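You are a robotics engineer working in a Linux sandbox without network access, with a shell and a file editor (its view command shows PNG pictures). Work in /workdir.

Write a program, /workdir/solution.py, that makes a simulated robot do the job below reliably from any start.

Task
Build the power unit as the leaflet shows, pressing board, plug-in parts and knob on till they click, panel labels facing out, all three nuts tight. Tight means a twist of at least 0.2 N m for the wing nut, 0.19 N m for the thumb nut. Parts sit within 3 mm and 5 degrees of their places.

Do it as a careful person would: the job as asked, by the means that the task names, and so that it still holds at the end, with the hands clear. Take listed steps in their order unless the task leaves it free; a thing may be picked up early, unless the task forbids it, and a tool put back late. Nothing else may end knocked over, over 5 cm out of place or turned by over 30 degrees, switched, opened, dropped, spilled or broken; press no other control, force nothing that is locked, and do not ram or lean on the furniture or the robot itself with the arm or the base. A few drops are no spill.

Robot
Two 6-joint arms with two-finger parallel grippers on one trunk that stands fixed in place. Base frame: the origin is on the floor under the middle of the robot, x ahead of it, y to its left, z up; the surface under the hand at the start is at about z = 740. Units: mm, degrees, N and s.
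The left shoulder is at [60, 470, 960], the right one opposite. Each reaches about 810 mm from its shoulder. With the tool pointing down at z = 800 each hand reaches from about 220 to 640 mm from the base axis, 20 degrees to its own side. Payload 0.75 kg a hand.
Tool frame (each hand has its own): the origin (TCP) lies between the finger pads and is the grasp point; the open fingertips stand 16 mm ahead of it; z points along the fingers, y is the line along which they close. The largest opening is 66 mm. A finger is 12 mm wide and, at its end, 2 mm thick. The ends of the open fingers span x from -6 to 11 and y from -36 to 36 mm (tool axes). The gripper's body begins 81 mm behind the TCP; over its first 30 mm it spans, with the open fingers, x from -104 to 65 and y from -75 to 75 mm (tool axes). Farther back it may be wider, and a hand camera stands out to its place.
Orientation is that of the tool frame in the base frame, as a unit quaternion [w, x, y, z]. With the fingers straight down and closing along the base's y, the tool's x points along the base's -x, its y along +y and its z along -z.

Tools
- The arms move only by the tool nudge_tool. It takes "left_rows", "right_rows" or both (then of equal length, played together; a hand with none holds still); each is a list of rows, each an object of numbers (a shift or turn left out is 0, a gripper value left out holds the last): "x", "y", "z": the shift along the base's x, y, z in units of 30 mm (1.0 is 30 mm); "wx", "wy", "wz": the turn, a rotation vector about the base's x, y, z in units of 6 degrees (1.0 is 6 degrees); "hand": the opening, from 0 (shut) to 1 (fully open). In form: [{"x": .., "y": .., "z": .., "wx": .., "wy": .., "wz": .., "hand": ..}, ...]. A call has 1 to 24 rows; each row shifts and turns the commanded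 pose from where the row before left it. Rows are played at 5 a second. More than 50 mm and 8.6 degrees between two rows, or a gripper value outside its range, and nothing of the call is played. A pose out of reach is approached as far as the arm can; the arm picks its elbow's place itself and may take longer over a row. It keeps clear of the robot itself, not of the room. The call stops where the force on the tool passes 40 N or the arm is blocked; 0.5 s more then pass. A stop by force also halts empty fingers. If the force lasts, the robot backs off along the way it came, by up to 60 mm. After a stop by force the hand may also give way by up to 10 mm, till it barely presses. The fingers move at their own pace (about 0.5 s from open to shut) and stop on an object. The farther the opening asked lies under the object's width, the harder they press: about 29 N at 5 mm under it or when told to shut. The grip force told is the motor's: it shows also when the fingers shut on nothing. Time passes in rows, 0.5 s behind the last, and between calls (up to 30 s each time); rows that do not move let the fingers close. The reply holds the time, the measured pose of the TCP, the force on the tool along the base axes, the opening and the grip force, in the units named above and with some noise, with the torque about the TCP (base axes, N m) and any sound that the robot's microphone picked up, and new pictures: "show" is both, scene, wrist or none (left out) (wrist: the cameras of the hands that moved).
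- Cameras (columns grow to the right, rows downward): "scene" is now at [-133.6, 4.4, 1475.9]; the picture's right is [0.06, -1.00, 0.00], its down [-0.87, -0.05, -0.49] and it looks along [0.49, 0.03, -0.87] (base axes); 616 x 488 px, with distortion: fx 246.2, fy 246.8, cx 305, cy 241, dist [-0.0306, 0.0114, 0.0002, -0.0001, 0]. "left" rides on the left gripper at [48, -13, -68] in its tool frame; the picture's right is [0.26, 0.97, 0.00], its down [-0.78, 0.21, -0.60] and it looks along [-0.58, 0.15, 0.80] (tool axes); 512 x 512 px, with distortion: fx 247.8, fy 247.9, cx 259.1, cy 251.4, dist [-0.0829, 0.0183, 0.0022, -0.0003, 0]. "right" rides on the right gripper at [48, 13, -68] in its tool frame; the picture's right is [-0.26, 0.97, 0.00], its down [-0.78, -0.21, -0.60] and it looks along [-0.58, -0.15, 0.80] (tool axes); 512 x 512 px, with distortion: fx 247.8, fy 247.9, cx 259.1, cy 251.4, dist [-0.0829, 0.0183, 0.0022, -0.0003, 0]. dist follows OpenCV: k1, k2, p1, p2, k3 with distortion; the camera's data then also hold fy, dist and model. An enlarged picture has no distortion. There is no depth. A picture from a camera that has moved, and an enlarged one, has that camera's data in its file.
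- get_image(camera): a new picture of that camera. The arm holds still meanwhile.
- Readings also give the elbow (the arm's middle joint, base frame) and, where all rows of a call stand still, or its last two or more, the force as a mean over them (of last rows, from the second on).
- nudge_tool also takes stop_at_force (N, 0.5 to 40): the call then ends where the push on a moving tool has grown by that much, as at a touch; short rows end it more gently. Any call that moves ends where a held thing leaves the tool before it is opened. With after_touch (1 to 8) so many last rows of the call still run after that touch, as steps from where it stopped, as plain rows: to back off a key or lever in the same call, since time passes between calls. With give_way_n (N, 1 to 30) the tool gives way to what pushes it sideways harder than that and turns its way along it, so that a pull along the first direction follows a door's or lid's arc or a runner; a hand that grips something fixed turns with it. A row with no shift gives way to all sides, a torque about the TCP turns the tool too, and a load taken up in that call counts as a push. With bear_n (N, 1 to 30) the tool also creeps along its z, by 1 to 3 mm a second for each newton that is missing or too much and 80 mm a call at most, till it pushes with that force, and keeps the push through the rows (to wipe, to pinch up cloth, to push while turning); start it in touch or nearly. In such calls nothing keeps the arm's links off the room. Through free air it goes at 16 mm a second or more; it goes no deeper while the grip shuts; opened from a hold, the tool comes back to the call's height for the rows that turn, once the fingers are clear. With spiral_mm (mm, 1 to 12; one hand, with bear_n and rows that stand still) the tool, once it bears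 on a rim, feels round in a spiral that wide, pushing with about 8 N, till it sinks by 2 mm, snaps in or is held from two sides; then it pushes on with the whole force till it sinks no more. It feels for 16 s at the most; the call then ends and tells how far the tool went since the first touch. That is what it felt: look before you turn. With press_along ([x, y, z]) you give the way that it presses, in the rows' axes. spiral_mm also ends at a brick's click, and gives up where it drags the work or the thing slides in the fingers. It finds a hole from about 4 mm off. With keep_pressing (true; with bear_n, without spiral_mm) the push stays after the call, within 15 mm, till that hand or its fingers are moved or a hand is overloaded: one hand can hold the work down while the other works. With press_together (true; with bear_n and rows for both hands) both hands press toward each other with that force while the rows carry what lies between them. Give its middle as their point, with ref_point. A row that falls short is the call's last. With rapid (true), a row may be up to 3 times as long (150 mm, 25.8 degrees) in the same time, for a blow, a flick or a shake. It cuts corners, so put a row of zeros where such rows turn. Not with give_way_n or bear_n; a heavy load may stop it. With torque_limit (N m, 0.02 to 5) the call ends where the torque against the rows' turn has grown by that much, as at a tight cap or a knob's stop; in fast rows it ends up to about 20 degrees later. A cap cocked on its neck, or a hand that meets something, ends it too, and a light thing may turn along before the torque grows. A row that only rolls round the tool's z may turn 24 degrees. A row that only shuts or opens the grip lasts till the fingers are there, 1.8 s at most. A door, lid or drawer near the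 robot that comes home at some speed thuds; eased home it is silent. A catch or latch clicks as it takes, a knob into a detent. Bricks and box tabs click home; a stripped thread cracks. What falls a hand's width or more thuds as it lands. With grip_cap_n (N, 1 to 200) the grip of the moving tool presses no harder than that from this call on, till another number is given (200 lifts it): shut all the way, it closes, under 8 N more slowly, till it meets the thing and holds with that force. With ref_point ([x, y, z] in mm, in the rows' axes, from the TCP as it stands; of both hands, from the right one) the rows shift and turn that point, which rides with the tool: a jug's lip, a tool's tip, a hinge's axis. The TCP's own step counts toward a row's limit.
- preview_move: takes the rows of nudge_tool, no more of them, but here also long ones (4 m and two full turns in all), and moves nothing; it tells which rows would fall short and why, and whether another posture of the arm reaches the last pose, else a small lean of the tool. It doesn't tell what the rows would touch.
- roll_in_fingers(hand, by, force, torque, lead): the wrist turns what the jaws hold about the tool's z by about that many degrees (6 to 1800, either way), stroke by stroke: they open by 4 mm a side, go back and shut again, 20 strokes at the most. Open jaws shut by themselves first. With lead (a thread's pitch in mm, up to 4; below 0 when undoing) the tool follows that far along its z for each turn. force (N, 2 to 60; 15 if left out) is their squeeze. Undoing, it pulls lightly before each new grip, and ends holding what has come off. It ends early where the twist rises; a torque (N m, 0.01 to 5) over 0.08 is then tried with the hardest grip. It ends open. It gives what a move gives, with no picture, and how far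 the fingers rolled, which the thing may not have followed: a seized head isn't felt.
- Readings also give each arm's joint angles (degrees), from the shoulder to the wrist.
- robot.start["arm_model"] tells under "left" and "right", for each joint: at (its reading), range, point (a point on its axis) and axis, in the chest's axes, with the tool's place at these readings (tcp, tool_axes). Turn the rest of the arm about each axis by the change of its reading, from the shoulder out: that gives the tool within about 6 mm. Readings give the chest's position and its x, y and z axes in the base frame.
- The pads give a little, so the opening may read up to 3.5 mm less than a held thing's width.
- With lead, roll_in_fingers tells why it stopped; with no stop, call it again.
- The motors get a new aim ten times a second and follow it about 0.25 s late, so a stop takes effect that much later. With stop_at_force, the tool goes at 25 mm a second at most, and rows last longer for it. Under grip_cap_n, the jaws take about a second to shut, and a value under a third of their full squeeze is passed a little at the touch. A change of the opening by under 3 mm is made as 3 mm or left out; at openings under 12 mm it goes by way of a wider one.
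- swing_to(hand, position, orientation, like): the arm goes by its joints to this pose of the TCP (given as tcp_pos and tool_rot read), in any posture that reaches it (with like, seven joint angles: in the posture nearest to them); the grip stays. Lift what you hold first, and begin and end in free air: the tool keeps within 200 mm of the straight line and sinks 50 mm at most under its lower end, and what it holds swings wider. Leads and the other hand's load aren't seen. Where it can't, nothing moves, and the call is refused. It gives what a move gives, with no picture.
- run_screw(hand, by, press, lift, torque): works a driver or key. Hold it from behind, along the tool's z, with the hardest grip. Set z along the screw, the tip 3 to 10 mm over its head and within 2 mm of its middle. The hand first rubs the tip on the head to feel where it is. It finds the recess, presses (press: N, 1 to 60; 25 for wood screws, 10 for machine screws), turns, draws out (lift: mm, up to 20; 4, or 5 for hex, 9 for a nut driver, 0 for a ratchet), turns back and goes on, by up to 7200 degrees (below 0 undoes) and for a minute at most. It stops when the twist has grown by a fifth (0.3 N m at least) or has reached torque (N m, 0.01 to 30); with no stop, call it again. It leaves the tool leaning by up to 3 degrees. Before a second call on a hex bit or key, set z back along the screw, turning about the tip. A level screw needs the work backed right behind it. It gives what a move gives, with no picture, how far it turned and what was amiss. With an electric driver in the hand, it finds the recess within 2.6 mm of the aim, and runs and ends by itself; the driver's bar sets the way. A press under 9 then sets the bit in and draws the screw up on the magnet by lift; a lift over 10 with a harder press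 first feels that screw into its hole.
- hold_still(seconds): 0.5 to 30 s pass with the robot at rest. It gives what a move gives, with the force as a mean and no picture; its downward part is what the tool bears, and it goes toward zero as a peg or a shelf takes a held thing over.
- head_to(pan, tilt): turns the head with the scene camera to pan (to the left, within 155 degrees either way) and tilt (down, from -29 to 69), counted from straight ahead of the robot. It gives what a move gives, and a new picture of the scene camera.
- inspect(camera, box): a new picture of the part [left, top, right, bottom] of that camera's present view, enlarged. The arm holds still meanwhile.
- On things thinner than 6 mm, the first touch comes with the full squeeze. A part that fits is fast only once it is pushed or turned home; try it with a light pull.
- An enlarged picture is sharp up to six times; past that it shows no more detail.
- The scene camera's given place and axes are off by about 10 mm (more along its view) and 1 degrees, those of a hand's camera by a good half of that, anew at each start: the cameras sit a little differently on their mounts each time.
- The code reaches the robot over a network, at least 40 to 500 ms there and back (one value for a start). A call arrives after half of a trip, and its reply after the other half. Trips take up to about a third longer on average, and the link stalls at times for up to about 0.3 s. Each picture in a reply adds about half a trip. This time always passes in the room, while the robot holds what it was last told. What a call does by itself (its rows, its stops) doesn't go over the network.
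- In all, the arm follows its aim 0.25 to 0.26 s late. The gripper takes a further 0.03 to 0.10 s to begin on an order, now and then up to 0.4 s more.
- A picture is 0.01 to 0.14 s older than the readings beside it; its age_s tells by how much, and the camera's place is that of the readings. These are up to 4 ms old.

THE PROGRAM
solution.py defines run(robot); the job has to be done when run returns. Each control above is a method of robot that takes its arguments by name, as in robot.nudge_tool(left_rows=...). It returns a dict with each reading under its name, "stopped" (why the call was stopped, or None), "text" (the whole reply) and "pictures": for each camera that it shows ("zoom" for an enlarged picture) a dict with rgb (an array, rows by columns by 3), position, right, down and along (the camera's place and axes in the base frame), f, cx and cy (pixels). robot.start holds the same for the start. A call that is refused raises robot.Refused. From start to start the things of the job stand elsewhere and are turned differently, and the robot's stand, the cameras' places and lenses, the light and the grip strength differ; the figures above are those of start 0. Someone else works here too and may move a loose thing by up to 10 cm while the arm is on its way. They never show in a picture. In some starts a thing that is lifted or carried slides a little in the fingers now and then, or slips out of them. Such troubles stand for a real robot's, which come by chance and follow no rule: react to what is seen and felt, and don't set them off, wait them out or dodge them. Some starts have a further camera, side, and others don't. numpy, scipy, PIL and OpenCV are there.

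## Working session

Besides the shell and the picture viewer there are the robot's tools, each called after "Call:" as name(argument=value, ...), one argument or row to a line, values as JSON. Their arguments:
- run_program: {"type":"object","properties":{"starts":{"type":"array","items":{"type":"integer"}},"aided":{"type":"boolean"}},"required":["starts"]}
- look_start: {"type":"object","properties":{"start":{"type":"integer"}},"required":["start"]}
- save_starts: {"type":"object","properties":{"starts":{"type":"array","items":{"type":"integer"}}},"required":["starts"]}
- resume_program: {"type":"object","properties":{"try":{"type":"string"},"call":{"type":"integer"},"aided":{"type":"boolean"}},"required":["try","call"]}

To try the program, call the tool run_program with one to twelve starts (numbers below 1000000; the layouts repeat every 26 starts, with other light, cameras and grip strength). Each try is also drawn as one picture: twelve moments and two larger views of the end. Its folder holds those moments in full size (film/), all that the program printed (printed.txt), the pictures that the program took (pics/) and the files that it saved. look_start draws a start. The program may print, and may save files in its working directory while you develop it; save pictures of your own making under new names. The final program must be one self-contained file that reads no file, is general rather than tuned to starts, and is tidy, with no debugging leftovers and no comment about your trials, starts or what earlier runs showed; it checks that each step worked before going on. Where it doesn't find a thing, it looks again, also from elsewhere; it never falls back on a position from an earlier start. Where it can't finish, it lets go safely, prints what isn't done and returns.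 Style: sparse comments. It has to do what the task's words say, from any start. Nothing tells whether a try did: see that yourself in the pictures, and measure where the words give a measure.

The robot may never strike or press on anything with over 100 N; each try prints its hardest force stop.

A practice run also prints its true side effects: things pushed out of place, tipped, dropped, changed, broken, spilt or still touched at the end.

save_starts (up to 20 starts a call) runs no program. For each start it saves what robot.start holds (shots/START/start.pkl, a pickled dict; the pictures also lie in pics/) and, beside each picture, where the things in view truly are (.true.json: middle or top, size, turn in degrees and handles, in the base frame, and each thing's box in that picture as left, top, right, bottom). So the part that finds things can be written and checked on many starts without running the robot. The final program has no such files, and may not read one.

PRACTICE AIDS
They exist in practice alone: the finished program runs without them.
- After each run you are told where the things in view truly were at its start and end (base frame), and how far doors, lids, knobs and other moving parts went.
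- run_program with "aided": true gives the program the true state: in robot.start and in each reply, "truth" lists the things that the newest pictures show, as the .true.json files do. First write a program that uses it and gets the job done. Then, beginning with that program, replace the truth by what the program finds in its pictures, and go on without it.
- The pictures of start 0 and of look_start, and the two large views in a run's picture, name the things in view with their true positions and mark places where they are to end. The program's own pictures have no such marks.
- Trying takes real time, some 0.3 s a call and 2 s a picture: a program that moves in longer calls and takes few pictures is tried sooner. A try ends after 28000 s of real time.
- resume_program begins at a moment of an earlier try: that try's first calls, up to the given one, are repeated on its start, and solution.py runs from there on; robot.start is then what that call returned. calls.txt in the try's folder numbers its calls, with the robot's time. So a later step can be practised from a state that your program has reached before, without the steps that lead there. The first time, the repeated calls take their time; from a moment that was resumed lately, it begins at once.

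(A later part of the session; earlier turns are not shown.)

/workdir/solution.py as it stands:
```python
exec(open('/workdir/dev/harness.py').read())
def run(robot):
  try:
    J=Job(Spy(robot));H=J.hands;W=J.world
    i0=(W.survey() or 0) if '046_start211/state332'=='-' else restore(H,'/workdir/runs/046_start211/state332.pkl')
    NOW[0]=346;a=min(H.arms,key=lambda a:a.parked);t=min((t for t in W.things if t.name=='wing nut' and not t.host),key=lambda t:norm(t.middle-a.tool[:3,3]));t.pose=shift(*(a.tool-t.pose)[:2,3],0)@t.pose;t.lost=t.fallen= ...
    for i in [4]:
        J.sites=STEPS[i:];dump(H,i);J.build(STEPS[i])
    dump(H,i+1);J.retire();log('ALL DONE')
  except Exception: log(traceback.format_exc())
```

```bash
cd /workdir; python3 dev/lint.py; ls runs | tail -5; wc -l src/*.py
```

```text
attr? {'as_rotvec', 'from_rotvec', 'askew', 'CELLS', 'from_matrix', 'SPREAD', 'CORNER', 'setter'}
name? set() unused set()
2771 lines; long: 6
046_start209
046_start210
046_start211
047_start211
048_start211
   101 src/a_geom.py
   131 src/b_shape.py
   165 src/c_parts.py
   231 src/d_vision.py
   110 src/e_arm.py
   284 src/f_motion.py
   101 src/g_calibrate.py
   265 src/h_find.py
   232 src/i_things.py
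   162 src/j_plan.py
   523 src/k_world.py
   314 src/m_build.py
   192 src/n_job.py
  2811 total
```

```bash
cd /workdir && cut -d' ' -f1,3- runs/048_start211/log.txt | grep -v " play \| unit " | cut -c1-110 | head -120
```

```text
346 #### STATE 4 wing nut
347   TEXT right hand out of reach, approached as far as the arm can: row 3 (row 3: joint 2 at its end (1 is a
347 !!! TROUBLE the right arm fell short (out of reach)
355   TEXT left hand out of reach, approached as far as the arm can: row 16 (row 16: joint 5 at its end (1 is 
355 !!! TROUBLE the left arm fell short (out of reach)
364 search wing nut [(0.61, 344, -75, 747), (0.48, 343, -76, 752), (0.28, 369, 49, 759), (0.18, 345, -14, 758)
374 examine wing nut 0.59 [344.5 -74.3 746.2] [-0.1 7.0 -7.2]
374 == pick wing nut 4.72 right 34.00 4.27
377 sight wing nut 0.72 0.57 417 [0.1 0.1 -0.7 -0.1 0.1 0.2]
381 at [-0.1 0.3 -0.1 0.1 0.2 0.3]
382 grip 32.40 29.20
384 held 0.81 461 [-0.5 -0.1 -0.1 -0.1 0.3 -0.1] 32.40
384 put 4.70 False [297.6 -28.2 751.4]
386 held 0.80 467 [-0.0 -0.0 -0.0 -0.0 -0.0 0.0] 32.40
392 down [0.3 -0.4 -1.0 0.0 0.3 -0.3]
395 == pick wing nut 3.43 left 34.00 46.35
398 sight wing nut 0.80 0.80 482 [-0.7 -2.2 -0.9 0.1 -0.0 -0.5]
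402 at [0.4 0.4 0.3 0.3 0.0 -0.1]
403 grip 32.10 28.60
405 held 0.85 533 [-0.5 -0.1 -0.1 -0.1 0.3 0.1] 32.10
405 put 1.46 True [328.3 179.7 749.2]
407 held 0.85 530 [0.0 -0.0 0.0 -0.0 -0.0 0.0] 32.10
416 down [-4.2 2.7 -7.9 0.6 0.6 -0.4]
419 !!! TROUBLE the wing nut keeps falling over
428 search wing nut [(0.61, 318, 187, 746)]
437 examine wing nut 0.74 [317.3 186.1 746.4] [-3.1 9.5 -0.1]
437 == pick wing nut 14.63 left 33.50 30.87
440 sight wing nut 0.63 0.81 459 [-0.2 0.1 0.3 0.1 -0.0 -0.7]
445 at [0.4 -0.6 0.2 -0.5 -0.6 -0.0]
446 grip 9.70 29.10
447 !!! TROUBLE a poor grip on the wing nut
449 == pick wing nut 14.62 left 33.50 30.83
451 sight wing nut 0.41 0.81 422 [-4.5 -0.9 -0.4 -22.7 13.2 32.7]
451 !!! TROUBLE the wing nut is not where it was
452 Traceback (most recent call last):
 File "solution.py", line 8, in run
   J.sites=STEPS[i:];dump(H,i);J.build(STEPS[i])
                               ~~~~~~~^^^^^^^^^^
 File "/workdir/src/n_job.py", line 163, in build
   local = self.persist(self.place, site, thing)
 File "/workdir/src/n_job.py", line 21, in persist
   raise Trouble(last)
<run_path>.Trouble: wing nut is not where it was
```

```bash
cd /workdir && ls runs/048_start211/v | head -40 | tr '\n' ' '; cat dev/sheets.py; cat dev/full.sh; cat src/n_job.py
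```

```text
351.pkl 353.pkl 359.pkl 361.pkl 364.pkl 367.fit 367.jpg 367.pkl 369.fit 369.jpg 369.pkl 372.fit 372.jpg 372.pkl 374.fit 374.jpg 374.pkl 377.fit 377.jpg 377.pkl 384.fit 384.jpg 384.pkl 386.fit 386.jpg 386.pkl 398.fit 398.jpg 398.pkl 405.fit 405.jpg 405.pkl 407.fit 407.jpg 407.pkl 422.pkl 425.pkl 428.pkl 430.fit 430.jpg import sys,glob,cv2,os;sys.path.insert(0,'/workdir/dev')
from vis import *
sz=int(sys.argv[1]);ims=[]
for a in sys.argv[2:]:
    if 'start' in a: d=sorted(glob.glob(f'/workdir/runs/*{a}'))[-1];N=sorted(int(os.path.basename(f)[:-4]) for f in glob.glob(d+'/v/*.pkl'));continue
    raw=a[0]=='r';a=a.lstrip('r');lo,hi=map(int,(a+'-'+a).split('-')[:2])
    for n in N:
        if lo<=n<=hi:
            if os.path.exists(f'{d}/v/{n}.jpg') and not raw: ims.append(cv2.imread(f'{d}/v/{n}.jpg')[...,::-1])
            else: im=bright(cv2.imdecode(pickle.load(open(f'{d}/v/{n}.pkl','rb'))['jpg'],1),.9);cv2.putText(im,str(n),(3,20),0,.7,(255,255,0),2);ims.append(im)
save('c1',grid(ims,min(len(ims),1600//sz),(sz,sz)));print(len(ims))
#!/bin/bash
# the real program with logging
cat > /workdir/solution.py <<EOT
exec(open('/workdir/dev/harness.py').read())
TRIES=10;real=run
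def run(robot):
  try: real(Spy(robot));log('ALL OVER')
  except Exception: log(traceback.format_exc());print('CRASH')
EOT


# ---------------------------------------------------------------- the job

TRIES = 10


class Job:
    def __init__(self, robot):
        self.robot, self.hands = robot, Hands(robot)
        self.world, self.sites = self.hands.world, list(STEPS)

    def persist(self, step, *about):
        for _ in range(TRIES):
            try:
                return step(*about)
            except (Trouble, self.robot.Refused) as trouble:
                log("!!! TROUBLE", trouble)  #D
                last = trouble
                self.recover()
        raise Trouble(last)

    def recover(self):
        """Gets the hands clear after a mishap."""
        load = self.hands.load
        for arm in self.hands.arms:
            if not arm.parked:
                with suppress(Stopped):
                    arm.relax()
                    if load and load.arm is arm:
                        load.thing.pose = arm.tool @ load.pose
                        if not load.held:
                            load.thing.lost, load.thing.fallen, self.hands.load = True, True, None
                    elif arm.squeezing:
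                        arm.grip(arm.width + 10)
                    points = np.vstack([hand_at(arm.width), *([load.hull] if load and load.arm is arm else [])])
                    lift = self.world.relief(load and load.thing).lift(apply(arm.tool, points)) + 20
                    if lift > 5:
                        arm.rise(min(lift, 90), 10)

    def refind(self, thing):
        """Makes sure that it is known where the thing is, and which way round."""
        if thing.lost:
            self.world.search(thing)
        if not thing.told and not self.world.tell_apart(thing):
            thing.lost = True
            raise Trouble(f"the {thing.name} is not where it was")

    def put_aside(self, things, footprint=np.zeros((0, 3))):
        for thing in things:
            log("== aside", thing.name)  #D
            if not self.hands.load:
                self.refind(thing)
            if "panel" in thing.name:
                self.hands.stand_in_rack()
            else:
                self.hands.carry(thing, self.world.route_aside(thing, footprint))

    def stand_up(self, thing):
        if "panel" in thing.name:
            route = Route(self.hands.arms, thing.kind, self.world.relief(thing), np.zeros((0, 4, 4)))
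            route.ahead = thing.kind.prices
            self.hands.pick(thing, route)
            self.hands.stand_in_rack()
        else:
            route = self.world.route_upright(thing)
            self.hands.set_down(self.hands.carry(thing, route), route.relief)
            thing.lost = True

    def pull(self, pull):
        log("== pull", pull.arm.side, pull.move, [t.name for t in pull.blockers])  #D
        self.put_aside(pull.blockers, posed(pull.poses, UNIT_OUTLINE))
        self.hands.drag(pull.arm, pull.tool, pull.move)
        self.refind(self.world.named("chassis"))

    def get_ready(self, thing):
        """Frees the hands where it can, finds what is lost, and draws the unit within reach for the next part."""
        world, chassis, load = self.world, self.world.named("chassis"), self.hands.load
        if load and (load.thing is not thing or world.has_room_for(load)):
            self.put_aside([load.thing])
        for other in (chassis, *world.things):
            if other.lost:
                self.refind(other)
        for _ in range(4):
            if not self.hands.load and world.overreach(chassis.pose, self.sites[:1])[0] > 0:
                for pull in islice(world.pulls(self.sites, False), 1):
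                    self.pull(pull)

    def open_route(self, thing, site):
        """The part's route, once the other parts or the unit are out of its way."""
        for _ in range(4):
            route = self.world.route(thing, site)
            if self.hands.load or route.pick(thing.pose).arm:
                return route
            blockers = self.world.blockers(thing, site)
            if blockers:
                self.put_aside(*blockers)
            else:
                self.pull(self.world.freeing_pull(thing, self.sites))
        raise Trouble(f"the {thing.name} has no way to its place")

    def place(self, site, thing):
        world, hands, host = self.world, self.hands, self.world.named(site.host)
        self.get_ready(thing)
        if not hands.load:
            self.refind(thing)
        if thing.overturned and not hands.load:
            self.stand_up(thing)
            raise Trouble(f"the {thing.name} keeps falling over")
        route = self.open_route(thing, site)
        local, arm = inv(host.pose) @ hands.carry(thing, route), hands.load.arm
        hands.insert(site, local, route.relief)
        miss = self.misfit(arm, thing, host, local)
        if site.clicks and not arm.clicked and miss < 7:
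            with suppress(Stopped):
                hands.press(arm, thing)
            miss = self.misfit(arm, thing, host, local)
            for side in world.directions(thing.middle, 3):
                if not arm.clicked and miss < 1:
                    miss = self.misfit(world.face(thing.middle, 150 + thing.shape.radius, side, [arm]), thing, host, local)
        if not (site.clicks and arm.clicked) and miss > (1 if site.clicks else 8 if site.torque else 3):
            raise Trouble(f"the {thing.name} does not sit right")
        if thing.shape.radius > 70 and miss < 3:
            return moved(local, offset(local, inv(host.pose) @ thing.pose) * (1, 1, 0, 0, 0, 1))
        return local

    def misfit(self, arm, thing, host, local):
        """How far the part under the hand is seen to be from its place, a degree of tilt counting 0.6 mm.
        If it seems to lie too deep, its distance from the camera is misjudged."""
        if "panel" in thing.name:
            near_side = max(self.world.sides(thing), key=lambda side: side @ (arm.shoulder[:3, 3] - thing.middle))
            self.world.face(thing.middle, 240, near_side, [arm])
        self.world.sight_unit(arm)
        if not self.world.sight(arm, thing, spread(2, 2, 3, 3), 4, host.pose @ local):
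            return np.inf
        d = offset(host.pose @ local, thing.pose)
        depth = thing.middle - (arm.tool @ arm.kin.eye)[:3, 3]
        d[:3] -= depth * min(d[2], 0) / depth[2]
        log("check", d * U, arm.heard)  #D
        return max(norm(d[:3]), 0.6 * norm(d[3:5]) / DEG)

    def tighten(self, site, nut):
        """Screws the nut down; False if it turns out not to be on its thread."""
        host, twists = self.world.named(site.host), [0.0]
        for _ in range(2):
            self.get_ready(nut)
            nut.pose = shift(*(host.pose @ site.pose - nut.pose)[:2, 3], 0) @ nut.pose
            with suppress(Missing):
                for _ in range(25):
                    twists += self.hands.screw(nut, site.torque, self.world.relief(nut))
                    host.pose = shift(*(nut.pose - host.pose @ site.pose)[:2, 3], 0) @ host.pose
                    if max(twists) > site.torque + 0.04 or sum(twist > site.torque for twist in twists) > 3:
                        return True
                raise Trouble(f"the {nut.name} does not get tight")
        nut.lost = nut.fallen = True
        return False

    def build(self, site):
        host, self.hands.shifts = self.world.named(site.host), cycle(AIM_SHIFTS)
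        thing = min((thing for thing in self.world.things if thing.name == site.part and not thing.host),
                    key=lambda thing: norm(thing.middle - host.middle))
        for _ in range(4):
            local = self.persist(self.place, site, thing)
            if not site.torque or self.persist(self.tighten, site, thing):
                turned = site.pose @ rz(heading((inv(host.pose) @ thing.pose)[:, 0]))
                thing.host, thing.local = host, turned if site.torque else local
                return
        raise Trouble(f"the {thing.name} does not stay on its thread")

    def work(self):
        self.persist(self.world.survey)
        while self.sites:
            checkpoint(self)  #D
            self.build(self.sites[0])
            del self.sites[0]

    def retire(self):
        if self.hands.load:
            self.put_aside([self.hands.load.thing])
        self.world.make_way(None)


def run(robot):
    job = Job(robot)
    try:
        job.work()
    except Trouble as trouble:
        print(f"Stopped, because {trouble}. Not done:", ", ".join(site.part for site in job.sites))
    try:
        job.persist(job.retire)
    except Trouble as trouble:
        print(f"The hands are not parked, because {trouble}.")
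```

```bash
cd /workdir && python3 dev/sheets.py 400 048_start211 374 377 384 398 405 407 r422 430 437 440 r447 451
```

```text
11
```

View /workdir/pics/c1.png

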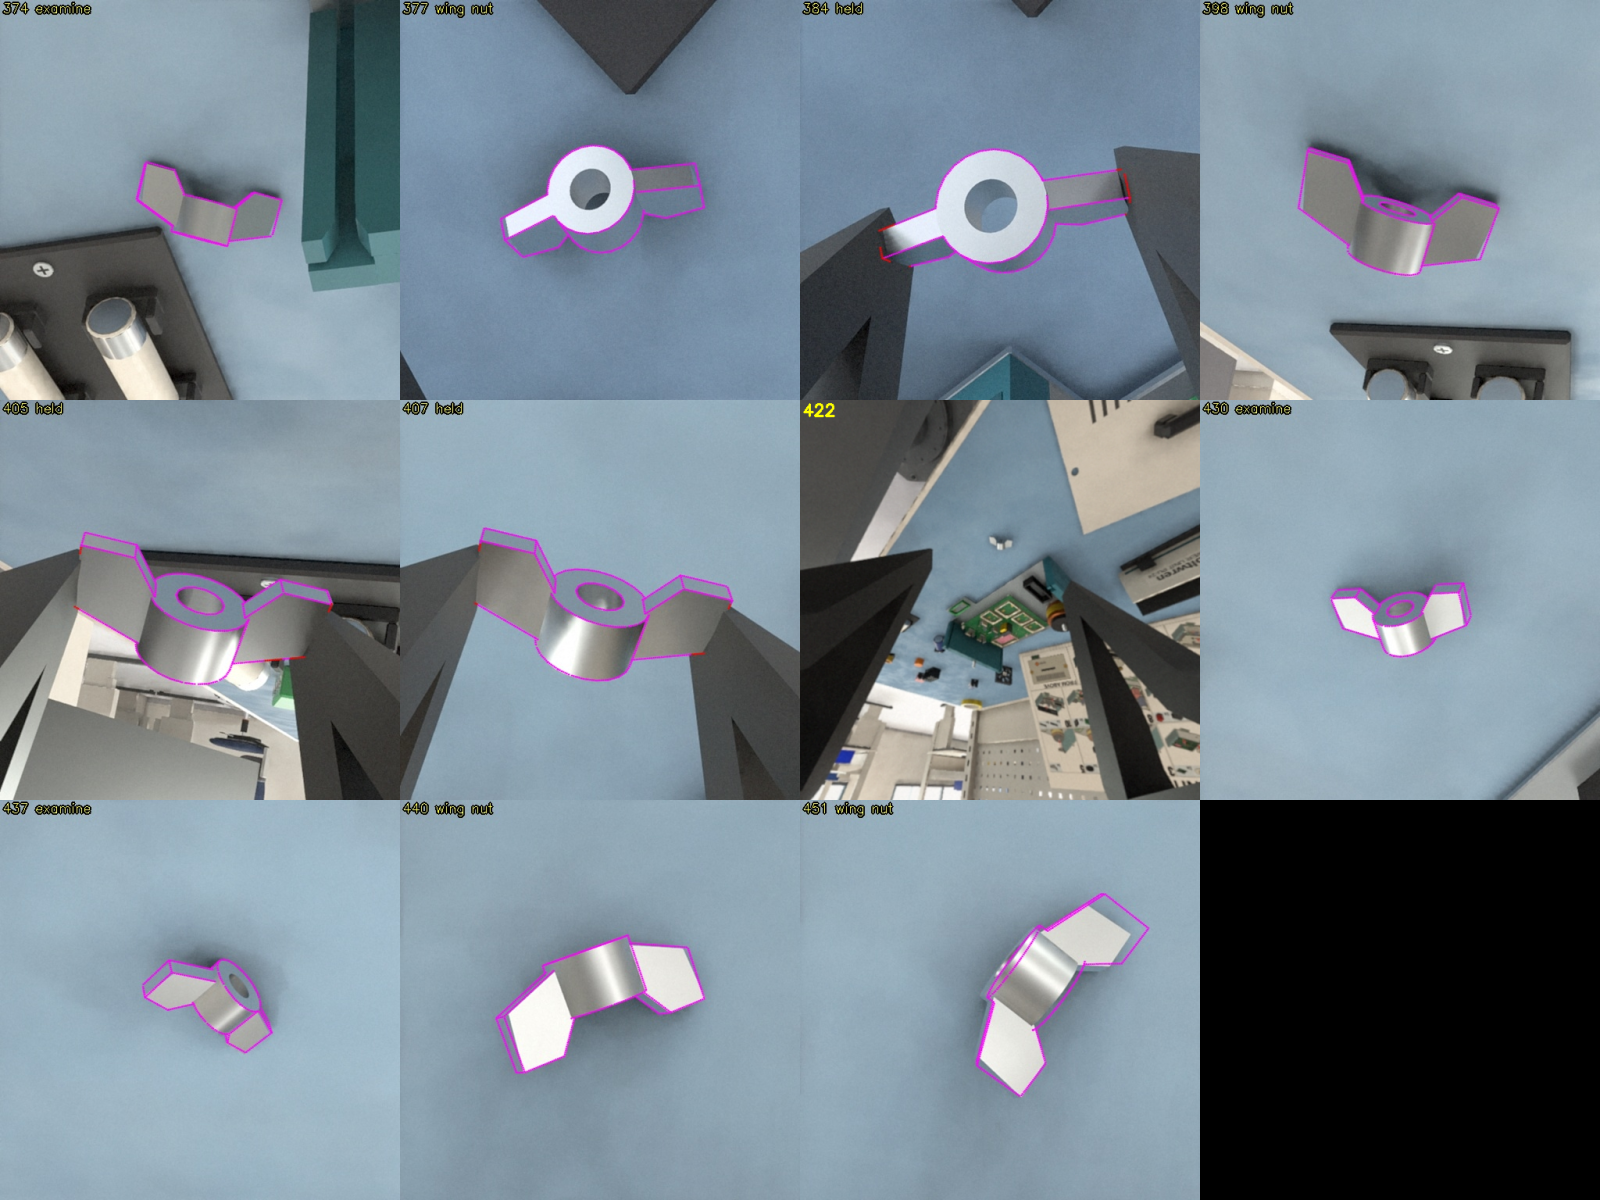

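```bash
cd /workdir && cat dev/harness.py; cat dev/lint.py; cat src/m_build.py
```

```text
# dev harness: logging + overlays. exec'd by solution.py
exec(open('/workdir/dev/env.py').read())
import traceback,re
LOG=open('log.txt','w',buffering=1);NOW=[0,0];os.makedirs('v',exist_ok=True)
def fmt(a):
    if isinstance(a,(float,np.floating)): return '%.2f'%a
    if isinstance(a,np.ndarray): return '['+' '.join('%.1f'%x for x in a.ravel())+']'
    return str(a)
def log(*a): print('%d %.0f'%tuple(NOW),*map(fmt,a),file=LOG)
TRUTH=open('truth.pkl','wb')
class Spy:
    def __init__(s,r): s.r=r;s.start=r.start;s.Refused=r.Refused;s.truth=None
    def __getattr__(s,n):
        def f(**k):
            x=getattr(s.r,n)(**k);NOW[0]+=1;NOW[1]=x.get('time',NOW[1])
            if x.get('truth') and n=='get_image': pickle.dump((NOW[0],x['truth']),TRUTH);TRUTH.flush()
            t=[l for l in x['text'].split('\n') if l and not re.match(r'(time|stops so far|chest|head pan|(left|right)(_\w+|_joint angles|_mean force| joints allow.*):)',l)]
            if n in('inspect','get_image'): t=[l for l in t if 'heard' in l]
            if t: log('  TEXT',' | '.join(t)[:400])
            return x
        return f
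_pic=Arm.picture
def pic(s,box=None):
    v=_pic(s,box);v.n=NOW[0];pickle.dump(packview(v),open(f'v/{v.n}.pkl','wb'));return v
Arm.picture=pic
TR=open('trace.txt','w',buffering=1);_nudge=Arm.nudge
def nudge(s,steps,*a,**k):
    try: _nudge(s,steps,*a,**k)
    finally: print(NOW[0],s.side[0],len(steps),fmt(np.sum(steps,0)[:3]),fmt(apply(s.tool,PAD)),fmt(s.q/DEG),fmt(np.array(s.reply[s.side+'_ft_force'])),s.width,file=TR)
Arm.nudge=nudge
def snap(view,bodies,others,text):
    nm={id(s):n for n,s in SHAPES.items()};pickle.dump(dict(text=text,pose=view.pose,tool=view.tool,name=nm.get(id(bodies[0][0])),T=bodies[0][1],others=[(nm[id(s)],T) for s,T in others]),open(f'v/{view.n}.fit','wb'))
    cv2.imwrite(f'v/{view.n}.jpg',lab(draw(view,bodies,[*others,*view.hand]),f'{view.n} {text}')[...,::-1])
def note(*a): log(*a)
def dump(H,i):
    W=H.world;pickle.dump(dict(i=i,arms=[(a.kin.mount,a.kin.errors,a.aim,a.balance,a.lens,a.bench_tint) for a in H.arms],leaflet=W.leaflet,free=W.free,
      things=[(t.name,t.local,t.host and W.things.index(t.host),t.votes) for t in W.things]),open(f'state{NOW[0]}.pkl','wb'));log('#### STATE',i,STEPS[i].part if i<len(STEPS) else '')
def checkpoint(J): dump(J.hands,len(STEPS)-len(J.sites))
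def restore(H,path):
    d=pickle.load(open(path,'rb'));W=H.world;W.leaflet,W.free=d['leaflet'],d['free'];W.things=[Thing(*t[:2]) for t in d['things']];NOW[0]=int(path.split('state')[-1][:-4])
    for t,(_,_,h,v) in zip(W.things,d['things']): t.host,t.votes=None if h is None else W.things[h],v
    for a,x in zip(H.arms,d['arms']): a.kin.mount,a.kin.errors,a.aim,a.balance,a.lens,a.bench_tint=(*x,np.array([.23,0]))[:6]
    return d['i']
TRIES=5
# crude check: attributes used but never defined, names never defined, definitions never used
import ast,glob,builtins,sys,numpy as np,cv2,re
src=''.join(l for f in sorted(glob.glob('/workdir/src/*.py')) for l in open(f) if not l.rstrip().endswith('#D'));t=ast.parse(src)
N=list(ast.walk(t));da={n.attr for n in N if isinstance(n,ast.Attribute) and isinstance(n.ctx,ast.Store)};df={n.name for n in N if isinstance(n,(ast.FunctionDef,ast.ClassDef))}
nt=set(' '.join(re.findall(r'namedtuple\("\w+", "(.*)"',src)).split())
ua={n.attr for n in N if isinstance(n,ast.Attribute) and isinstance(n.ctx,ast.Load)};lib=set().union(*[dir(x) for x in(np,np.ndarray,np.linalg,cv2,str,list,dict,np.add,np.random.default_rng(),np.random)])
print('attr?',ua-da-df-nt-lib-{'ConvexHull','Refused','align_vectors','as_matrix','equations','environ','nudge_tool','get_image','inspect','start','query','detectAndCompute','pt'})
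dn={n.id for n in N if isinstance(n,ast.Name) and isinstance(n.ctx,ast.Store)}|{(a.asname or a.name) for n in N if isinstance(n,(ast.Import,ast.ImportFrom)) for a in n.names};ar={n.arg for n in N if isinstance(n,ast.arg)}
un={n.id for n in N if isinstance(n,ast.Name) and isinstance(n.ctx,ast.Load)}
print('name?',un-dn-df-ar-set(dir(builtins))-{n.name for n in N if isinstance(n,ast.ExceptHandler)},'unused',(dn|df|da|ar)-un-ua-{'_','run','__init__','__len__'})
print(len(src.splitlines()),'lines; long:',sum(len(l)>130 for l in src.splitlines()))
if len(sys.argv)>1: open('/workdir/solution.py','w').write(src)


# ---------------------------------------------------------------- handling parts

AIM_SHIFTS = np.array([(0, 0, 0), (0, 0, 0), (-1.2, 0, 0), (1.2, 0, 0), (0, 1.2, 0), (0, -1.2, 0), (-2.4, 0, 0), (2.4, 0, 0)])


def slipping(twists, torque):
    """Whether the fingers have begun to slide round a nut that is tight."""
    return max(twists) > max(torque + 0.02, twists[-1] + 0.07) or sum(twist > torque - 0.02 for twist in twists) > 10


class Hands:
    def __init__(self, robot):
        self.arms = [Arm(robot, side) for side in SHOULDERS]
        self.world, self.load, self.shifts = World(self.arms), None, cycle(AIM_SHIFTS)

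    def opening(self, T, width, relief, most):
        """The widest opening that leaves the fingers clear of the neighbours."""
        return next((min(width + room, OPENING) for room in range(most, 5, -2)
                     if relief.pinch(T, min(width + room, OPENING), True) < 0), width + 5)

    def hover(self, arm, T, relief, least, width=None):
        points = self.load.hull if self.load else np.zeros((0, 3))
        height = max(least, relief.lift(apply(T, np.vstack([hand_at(width or arm.width), points]))) + 12)
        self.world.make_way(arm)
        arm.travel(arm.aloft(T, height, 3.5), relief, width, points)

    def take(self, arm, T, width, name):
        """Comes down from the hover to T and grips."""
        arm.slide(arm.aloft(T, arm.tool[2, 3] - T[2, 3] - 6, 1.5))
        arm.poise(T, PAD, 0.6)
        for most in (14, 6):
            if 1.8 < arm.tool[2, 3] - T[2, 3] < most:
                arm.close_in(T, PAD)
        if width == PANEL_HEIGHT:
            arm.sink([2] * 4)
        log("at", offset(T, arm.tool) * U)  #D
        if arm.tool[2, 3] > T[2, 3] + 3:
            arm.kin.shunned.append(T)
            raise Trouble(f"the fingers do not get down round the {name}")
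        arm.grip(0)
        log("grip", arm.width, arm.reply[arm.side + "_grasp_force"])  #D
        if arm.width < 0.35 * width - 0.5 or abs(arm.width + 1.2 - width) > 3.5:
            arm.grip(width + 10)
            raise Trouble(f"a poor grip on the {name}")

    def pick(self, thing, route):
        world = self.world
        for _ in range(4):
            cost, arm, approach, grasp, width = route.pick(thing.pose)
            if arm is None:
                raise Trouble(f"no way to grip the {thing.name} and bring it there")
            planned = thing.pose @ approach
            log("== pick", thing.name, cost, arm.side, width, np.arccos(-planned[2, 2] * 0.9999) / DEG)  #D
            self.hover(arm, planned, world.relief(), 35, self.opening(planned, width, route.relief, thing.kind.room))
            if not world.sight(arm, thing, thing.kind.prior, 10):
                thing.lost = True
                raise Trouble(f"the {thing.name} is not where it was")
            if not thing.told:
                raise Trouble(f"the {thing.name} lies differently")
            if (abs(offset(planned, thing.pose @ approach)) < np.repeat((14, 12 * DEG), 3)).all():
                break
        else:
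            raise Trouble(f"the {thing.name} is seen somewhere else each time")
        try:
            self.take(arm, thing.pose @ approach, width, thing.name)
        except Trouble:
            thing.misses += 1
            thing.lost = thing.fallen = thing.misses % 3 == 0
            raise
        self.load, thing.fallen = Load(arm, thing, grasp, width), False
        arm.rise(max(route.relief.lift(apply(thing.pose, thing.kind.hull), True), 0) + 18, 8)
        self.check_load()

    def check_load(self, doubt=0.0, thorough=False):
        """Feels and looks that the part is in the fingers; a panel that is held by its faces takes a thorough check to see."""
        load = self.load
        if load.held and load.width < 3 and thorough:
            self.world.sight_panel(load)
        if not load.held or load.width > 3 and not self.world.sight_held(load, doubt):
            raise Trouble(f"the {load.thing.name} has slipped")

    def let_go(self, relief):
        load, arm = self.load, self.load.arm
        arm.relax()
        load.thing.pose, self.load = arm.tool @ load.pose, None
        arm.grip(self.opening(arm.tool, max(load.width, arm.width), relief, min(load.thing.kind.room, 14)))
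        arm.rise(36, 10)

    def set_down(self, pose, relief):
        load, arm = self.load, self.load.arm
        self.hover(arm, pose @ inv(load.pose), relief, 32)
        if not load.held:
            raise Trouble(f"the {load.thing.name} has slipped")
        load.thing.lost = not self.world.sight_held(load)
        T = pose @ inv(load.pose)
        if load.seen:
            arm.poise(raised(T, -2), PAD, 0)
        for _ in range(2):
            if arm.tool[2, 3] > T[2, 3] + 1.5:
                arm.sink([2.5] * 18)
        log("down", offset(T, arm.tool) * U)  #D
        if load.seen and arm.tool[2, 3] > T[2, 3] + 5:
            self.world.free[cells_of(apply(pose, load.thing.kind.hull))] = False
            raise Trouble(f"something is in the way of the {load.thing.name}")
        self.let_go(relief)
        load.thing.pose = pose

    def hand_over(self, along, lean):
        """Passes a panel to the other hand, which takes its upper edge this far from the middle, and leaning away."""
        load, thing, giver, relief = self.load, self.load.thing, self.load.arm, self.world.relief(self.load.thing)
        taker, away = self.world.other_arm(giver), rz(np.pi * (apply(inv(load.pose), -60 * UP)[0] > 0))
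        grasp = away @ shift(along, 0, 42) @ ry(lean * DEG) @ DOWN @ shift(-PAD)
        self.world.make_way(giver)
        giver.travel(self.world.meeting(load, grasp) @ inv(load.pose), relief, None, load.hull)
        self.check_load()
        thing.pose = giver.tool @ load.pose
        taker.travel(thing.pose @ grasp @ shift(0, 0, -70), relief, 30)
        taker.slide(thing.pose @ grasp, 8)
        taker.grip(0)
        log("handed", offset(thing.pose @ grasp, taker.tool) * U, taker.width, giver.width, taker.q / DEG, giver.q / DEG)  #D
        taken = Load(taker, thing, grasp, 2)
        self.load, leaving = (taken, load) if taken.held else (load, taken)
        leaving.arm.grip(leaving.width + 28)
        leaving.arm.slide(leaving.arm.tool @ shift(0, 0, -70), 8)
        self.world.make_way(self.load.arm)
        if self.load is load:
            raise Trouble(f"the other hand has missed the {thing.name}")

    def stand_in_rack(self):
        """Stands the held panel in the rack, which also turns it straight in the fingers."""
        thing, rack = self.load.thing, self.world.named("rack")
        arm, relief = self.world.nearest_arm(rack.middle), self.world.relief(thing)
        while self.load.width == PANEL_HEIGHT or self.load.arm is not arm:
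            self.hand_over(*((55, 40) if self.load.arm is arm else (40, 10)))
        load = self.load
        slot = min(rack.pose @ STOCK["rack"][0][1] @ KINDS[thing.name].twins, key=lambda T: arm.kin.strain(T @ load.grasp))
        self.hover(arm, slot @ load.grasp, relief, 70)
        self.check_load(thorough=True)
        straight = shift(apply(inv(load.pose), PAD) - apply(load.grasp, PAD)) @ load.grasp
        droop = max(slot[2, 3] - apply(slot @ straight, load.hull)[:, 2].min(), 0)
        arm.poise(raised(slot @ straight, 16 + droop), PAD)
        arm.close_in(raised(slot @ straight, 16 + droop), PAD)
        load.pose = inv(straight)
        if not self.feed(slot, 5):
            raise Trouble(f"the {thing.name} does not go into the rack")
        self.let_go(relief)
        thing.lost = True

    def look_ahead(self, thing, route):
        """A large part hides the unit, so the arm that is to put it in looks at the unit beforehand."""
        if thing.name in LARGE:
            _, arm, _, grasp, width = route.pick(thing.pose)
            if arm and route.put(arm, grasp, width)[2]:
                self.world.check_unit(self.world.face(self.world.named("chassis").middle, 230, UP, [arm]))

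    def carry(self, thing, route):
        """Takes a thing by the route's stops, till it is held fit for the goal, which is returned."""
        for _ in range(6):
            if not self.load:
                self.look_ahead(thing, route)
                self.pick(thing, route)
            cost, pose, there = route.put(self.load.arm, inv(self.load.pose), self.load.width)
            log("put", cost, there, pose[:3, 3])  #D
            if not np.isfinite(cost):
                raise Trouble(f"no place for the {thing.name} as it is held")
            if there:
                return pose
            self.set_down(pose, route.relief)
            if not len(route.goals):
                return pose
        raise Trouble(f"the {thing.name} does not come to lie right in the hand")

    def aim(self, site, local, relief):
        """Holds the part over its site, ever anew and a little elsewhere. Yields its place as seen from there."""
        world, load, arm = self.world, self.load, self.load.arm
        host = world.named(site.host)
        marks = load.thing.kind.hull * (1, 1, 0) * (len(load.thing.kind.same) < YAWS and not site.torque)

        def seated():
            return host.pose @ local @ inv(load.pose)

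        self.hover(arm, host.pose @ shift(site.shy) @ local @ inv(load.pose), relief, site.entry + 34)
        for change in islice(self.shifts, 2 if site.part == "lid" else len(AIM_SHIFTS)):
            self.check_load(thorough=True)
            if load.thing.shape.radius < 70:
                world.check_unit(arm)
            else:
                world.sight_unit(arm, 8)
            swing = norm(offset(load.grasp, inv(load.pose))[3:])
            if slack(arm.kin.rough_joints(seated())) < -4 * DEG or "panel" in site.part and swing > 9 * DEG:
                raise Trouble(f"the {site.part} has turned in the fingers")
            aside = shift(seated()[:3, :3] @ change * (1, 1, 0) + (site.entry + 2) * UP)
            for again in range(3):
                arm.poise(aside @ seated(), load.pose[:3, 3])
                if not again:
                    self.check_load(doubt=0.1)
                    world.sight_unit(arm)
                arm.close_in(aside @ seated(), load.pose[:3, 3])
                log("at", offset(aside @ seated() @ load.pose, arm.tool @ load.pose) * U)  #D
                if arm.miss(aside @ seated(), apply(load.pose, marks)) < 0.7 + 0.2 * again:
                    break
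            yield host.pose @ local
            arm.slide(arm.aloft(seated(), site.entry + 34, 3), 8)
        raise Trouble(f"the {site.part} does not go in")

    def feed(self, place, snug):
        """Lowers the part towards its place, feeling its way; True if less than `snug` is left."""
        load, arm = self.load, self.load.arm
        for _ in range(12):
            long = max(load.height_over(place) - 16, 0)
            arm.sink([3, 3, 3, *[long / (long // 12 + 1)] * int(np.ceil(long / 12)), 3, 3, 3, 3, 3])
            before = load.height_over(place)
            log("sunk", offset(place, arm.tool @ load.pose) * U)  #D
            if before < snug:
                return True
            arm.jiggle(min(2 * DEG, 1.5 / load.thing.shape.radius))
            log("wiggled", offset(place, arm.tool @ load.pose) * U)  #D
            if load.height_over(place) > before - 1.2:
                break
        return load.height_over(place) < snug

    def push(self, place, snug):
        """Pushes the held part in; False if that only tips it."""
        load, arm = self.load, self.load.arm
        for force in (8, 14, 20, 26):
            if not arm.clicked:
                arm.shove(force)
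                log("push", force, offset(place, arm.tool @ load.pose) * U, np.array(arm.reply[arm.side + "_ft_force"]))  #D
            if not arm.clicked:
                self.check_load()
                if norm(offset(place, arm.tool @ load.pose)[3:5]) > 5 * DEG or load.height_over(place) > snug + 1.5:
                    arm.relax()
                    return False
        return True

    def insert(self, site, local, relief):
        """Puts the held part into its site and lets go."""
        self.load.arm.heard = ""
        for k, place in enumerate(self.aim(site, local, relief)):
            snug = site.snug + 0.12 * k
            if self.feed(place, snug) and (not site.clicks or self.push(place, snug)) or self.load.arm.clicked:
                break
        self.let_go(relief)

    def press(self, arm, thing):
        """Presses on the part below with the fingertips, ever harder till it clicks."""
        top = apply(thing.pose, thing.kind.top)
        T = shift(top - apply(arm.tool, (PAD[0], 0, TIP))) @ arm.tool
        arm.slide(arm.aloft(T, 34, 2))
        arm.grip(6)
        arm.poise(T, PAD, 0.5)
        arm.sink([3] * 5)
        for force in (12, 18, 24, 29, 34):
            if not arm.clicked:
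                arm.shove(force)
                log("press", force, offset(T, arm.tool) * U, np.array(arm.reply[arm.side + "_ft_force"]))  #D
        arm.relax()
        arm.rise(25, 10)
        arm.grip(50)

    def screw(self, nut, torque, relief):
        """Gives the nut one stroke, and returns the twists that were felt."""
        (width, upright), axis, chassis = NUT_GRIPS[nut.name], nut.pose[:3, 3], self.world.named("chassis")
        arm = self.world.nearest_arm(axis)
        T = max(plumb(nut.pose) @ nut.kind.same @ upright,
                key=lambda T: len(arm.stroke(about(axis, rz(12 * DEG)) @ T, axis, relief)))
        self.hover(arm, T, relief, 33, 44)
        if not any(self.world.sight(arm, nut, spread(search / 2, 1, 1, 30), search) for search in (6, 20)):
            chassis.lost = True
            raise Missing(f"the {nut.name} is not seen on its thread")
        log("nut", (inv(chassis.pose) @ nut.pose)[:3, 3])  #D
        T = min(plumb(nut.pose) @ nut.kind.same @ upright, key=lambda T: norm(offset(arm.tool, T)[3:]))
        if norm(offset(arm.tool, T)[3:]) > 12 * DEG or arm.miss(T, PAD) > 14:
            return []
        arm.grip(width + 14)
        self.take(arm, T, width, nut.name)
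        held, path = inv(arm.tool) @ nut.pose, arm.stroke(arm.tool, nut.pose[:3, 3], relief)[1:]
        twists, firm = [0.0], arm.width - 1.2
        while len(path) and arm.width > firm and twists[-1] < torque + 0.08 and not slipping(twists, torque):
            rows, path = np.split(path, [1 if max(twists[-3:]) > 0.12 or twists[-1] > 0.08 else 4])
            try:
                twists.append(arm.twist(rows))
            except Stopped:
                break
            log("twist", twists[-1], arm.width)  #D
        arm.relax()
        nut.pose = shift(*(nut.pose - arm.tool @ held)[:2, 3], 0) @ arm.tool @ held
        arm.grip(width + 14)
        arm.rise(30, 10)
        return twists

    def drag(self, arm, T, move):
        """Pulls the unit along by the stud that the hand grips at T, just as hard as it takes."""
        chassis, way, force = self.world.named("chassis"), unit(move), 3.0
        local = inv(chassis.pose) @ T
        self.hover(arm, T, self.world.relief(), 40, 26)
        self.world.check_unit(arm)
        self.take(arm, chassis.pose @ local, 6, "stud")
        start, done, chassis.lost = arm.tool, 0.0, True
        for _ in range(70):
            before, ahead = arm.tool, shift(way * (done + 4)) @ start
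            arm.play([arm.kin.joints(ahead)], push=[np.r_[force * way + (ahead - before)[:3, 3] * (0.15, 0.15, 0), 0, 0, 0]])
            step = (apply(arm.tool, PAD) - apply(before, PAD)) * (1, 1, 0)
            done, force = done + step @ way, np.clip(force + 0.25 * np.clip(6 - step @ way, -6, 5), 1.5, 24)
            chassis.pose = dragged(chassis.pose, apply(local, PAD), unit(step), norm(step))[-1]
            log("drag", done, force, offset(shift(way * done) @ start, arm.tool) * U, arm.width)  #D
            if done > norm(move) - 4:
                break
        arm.relax()
        arm.grip(26)
        arm.rise(60, 12)
        chassis.lost = not self.world.sight_unit(arm, 25)
```

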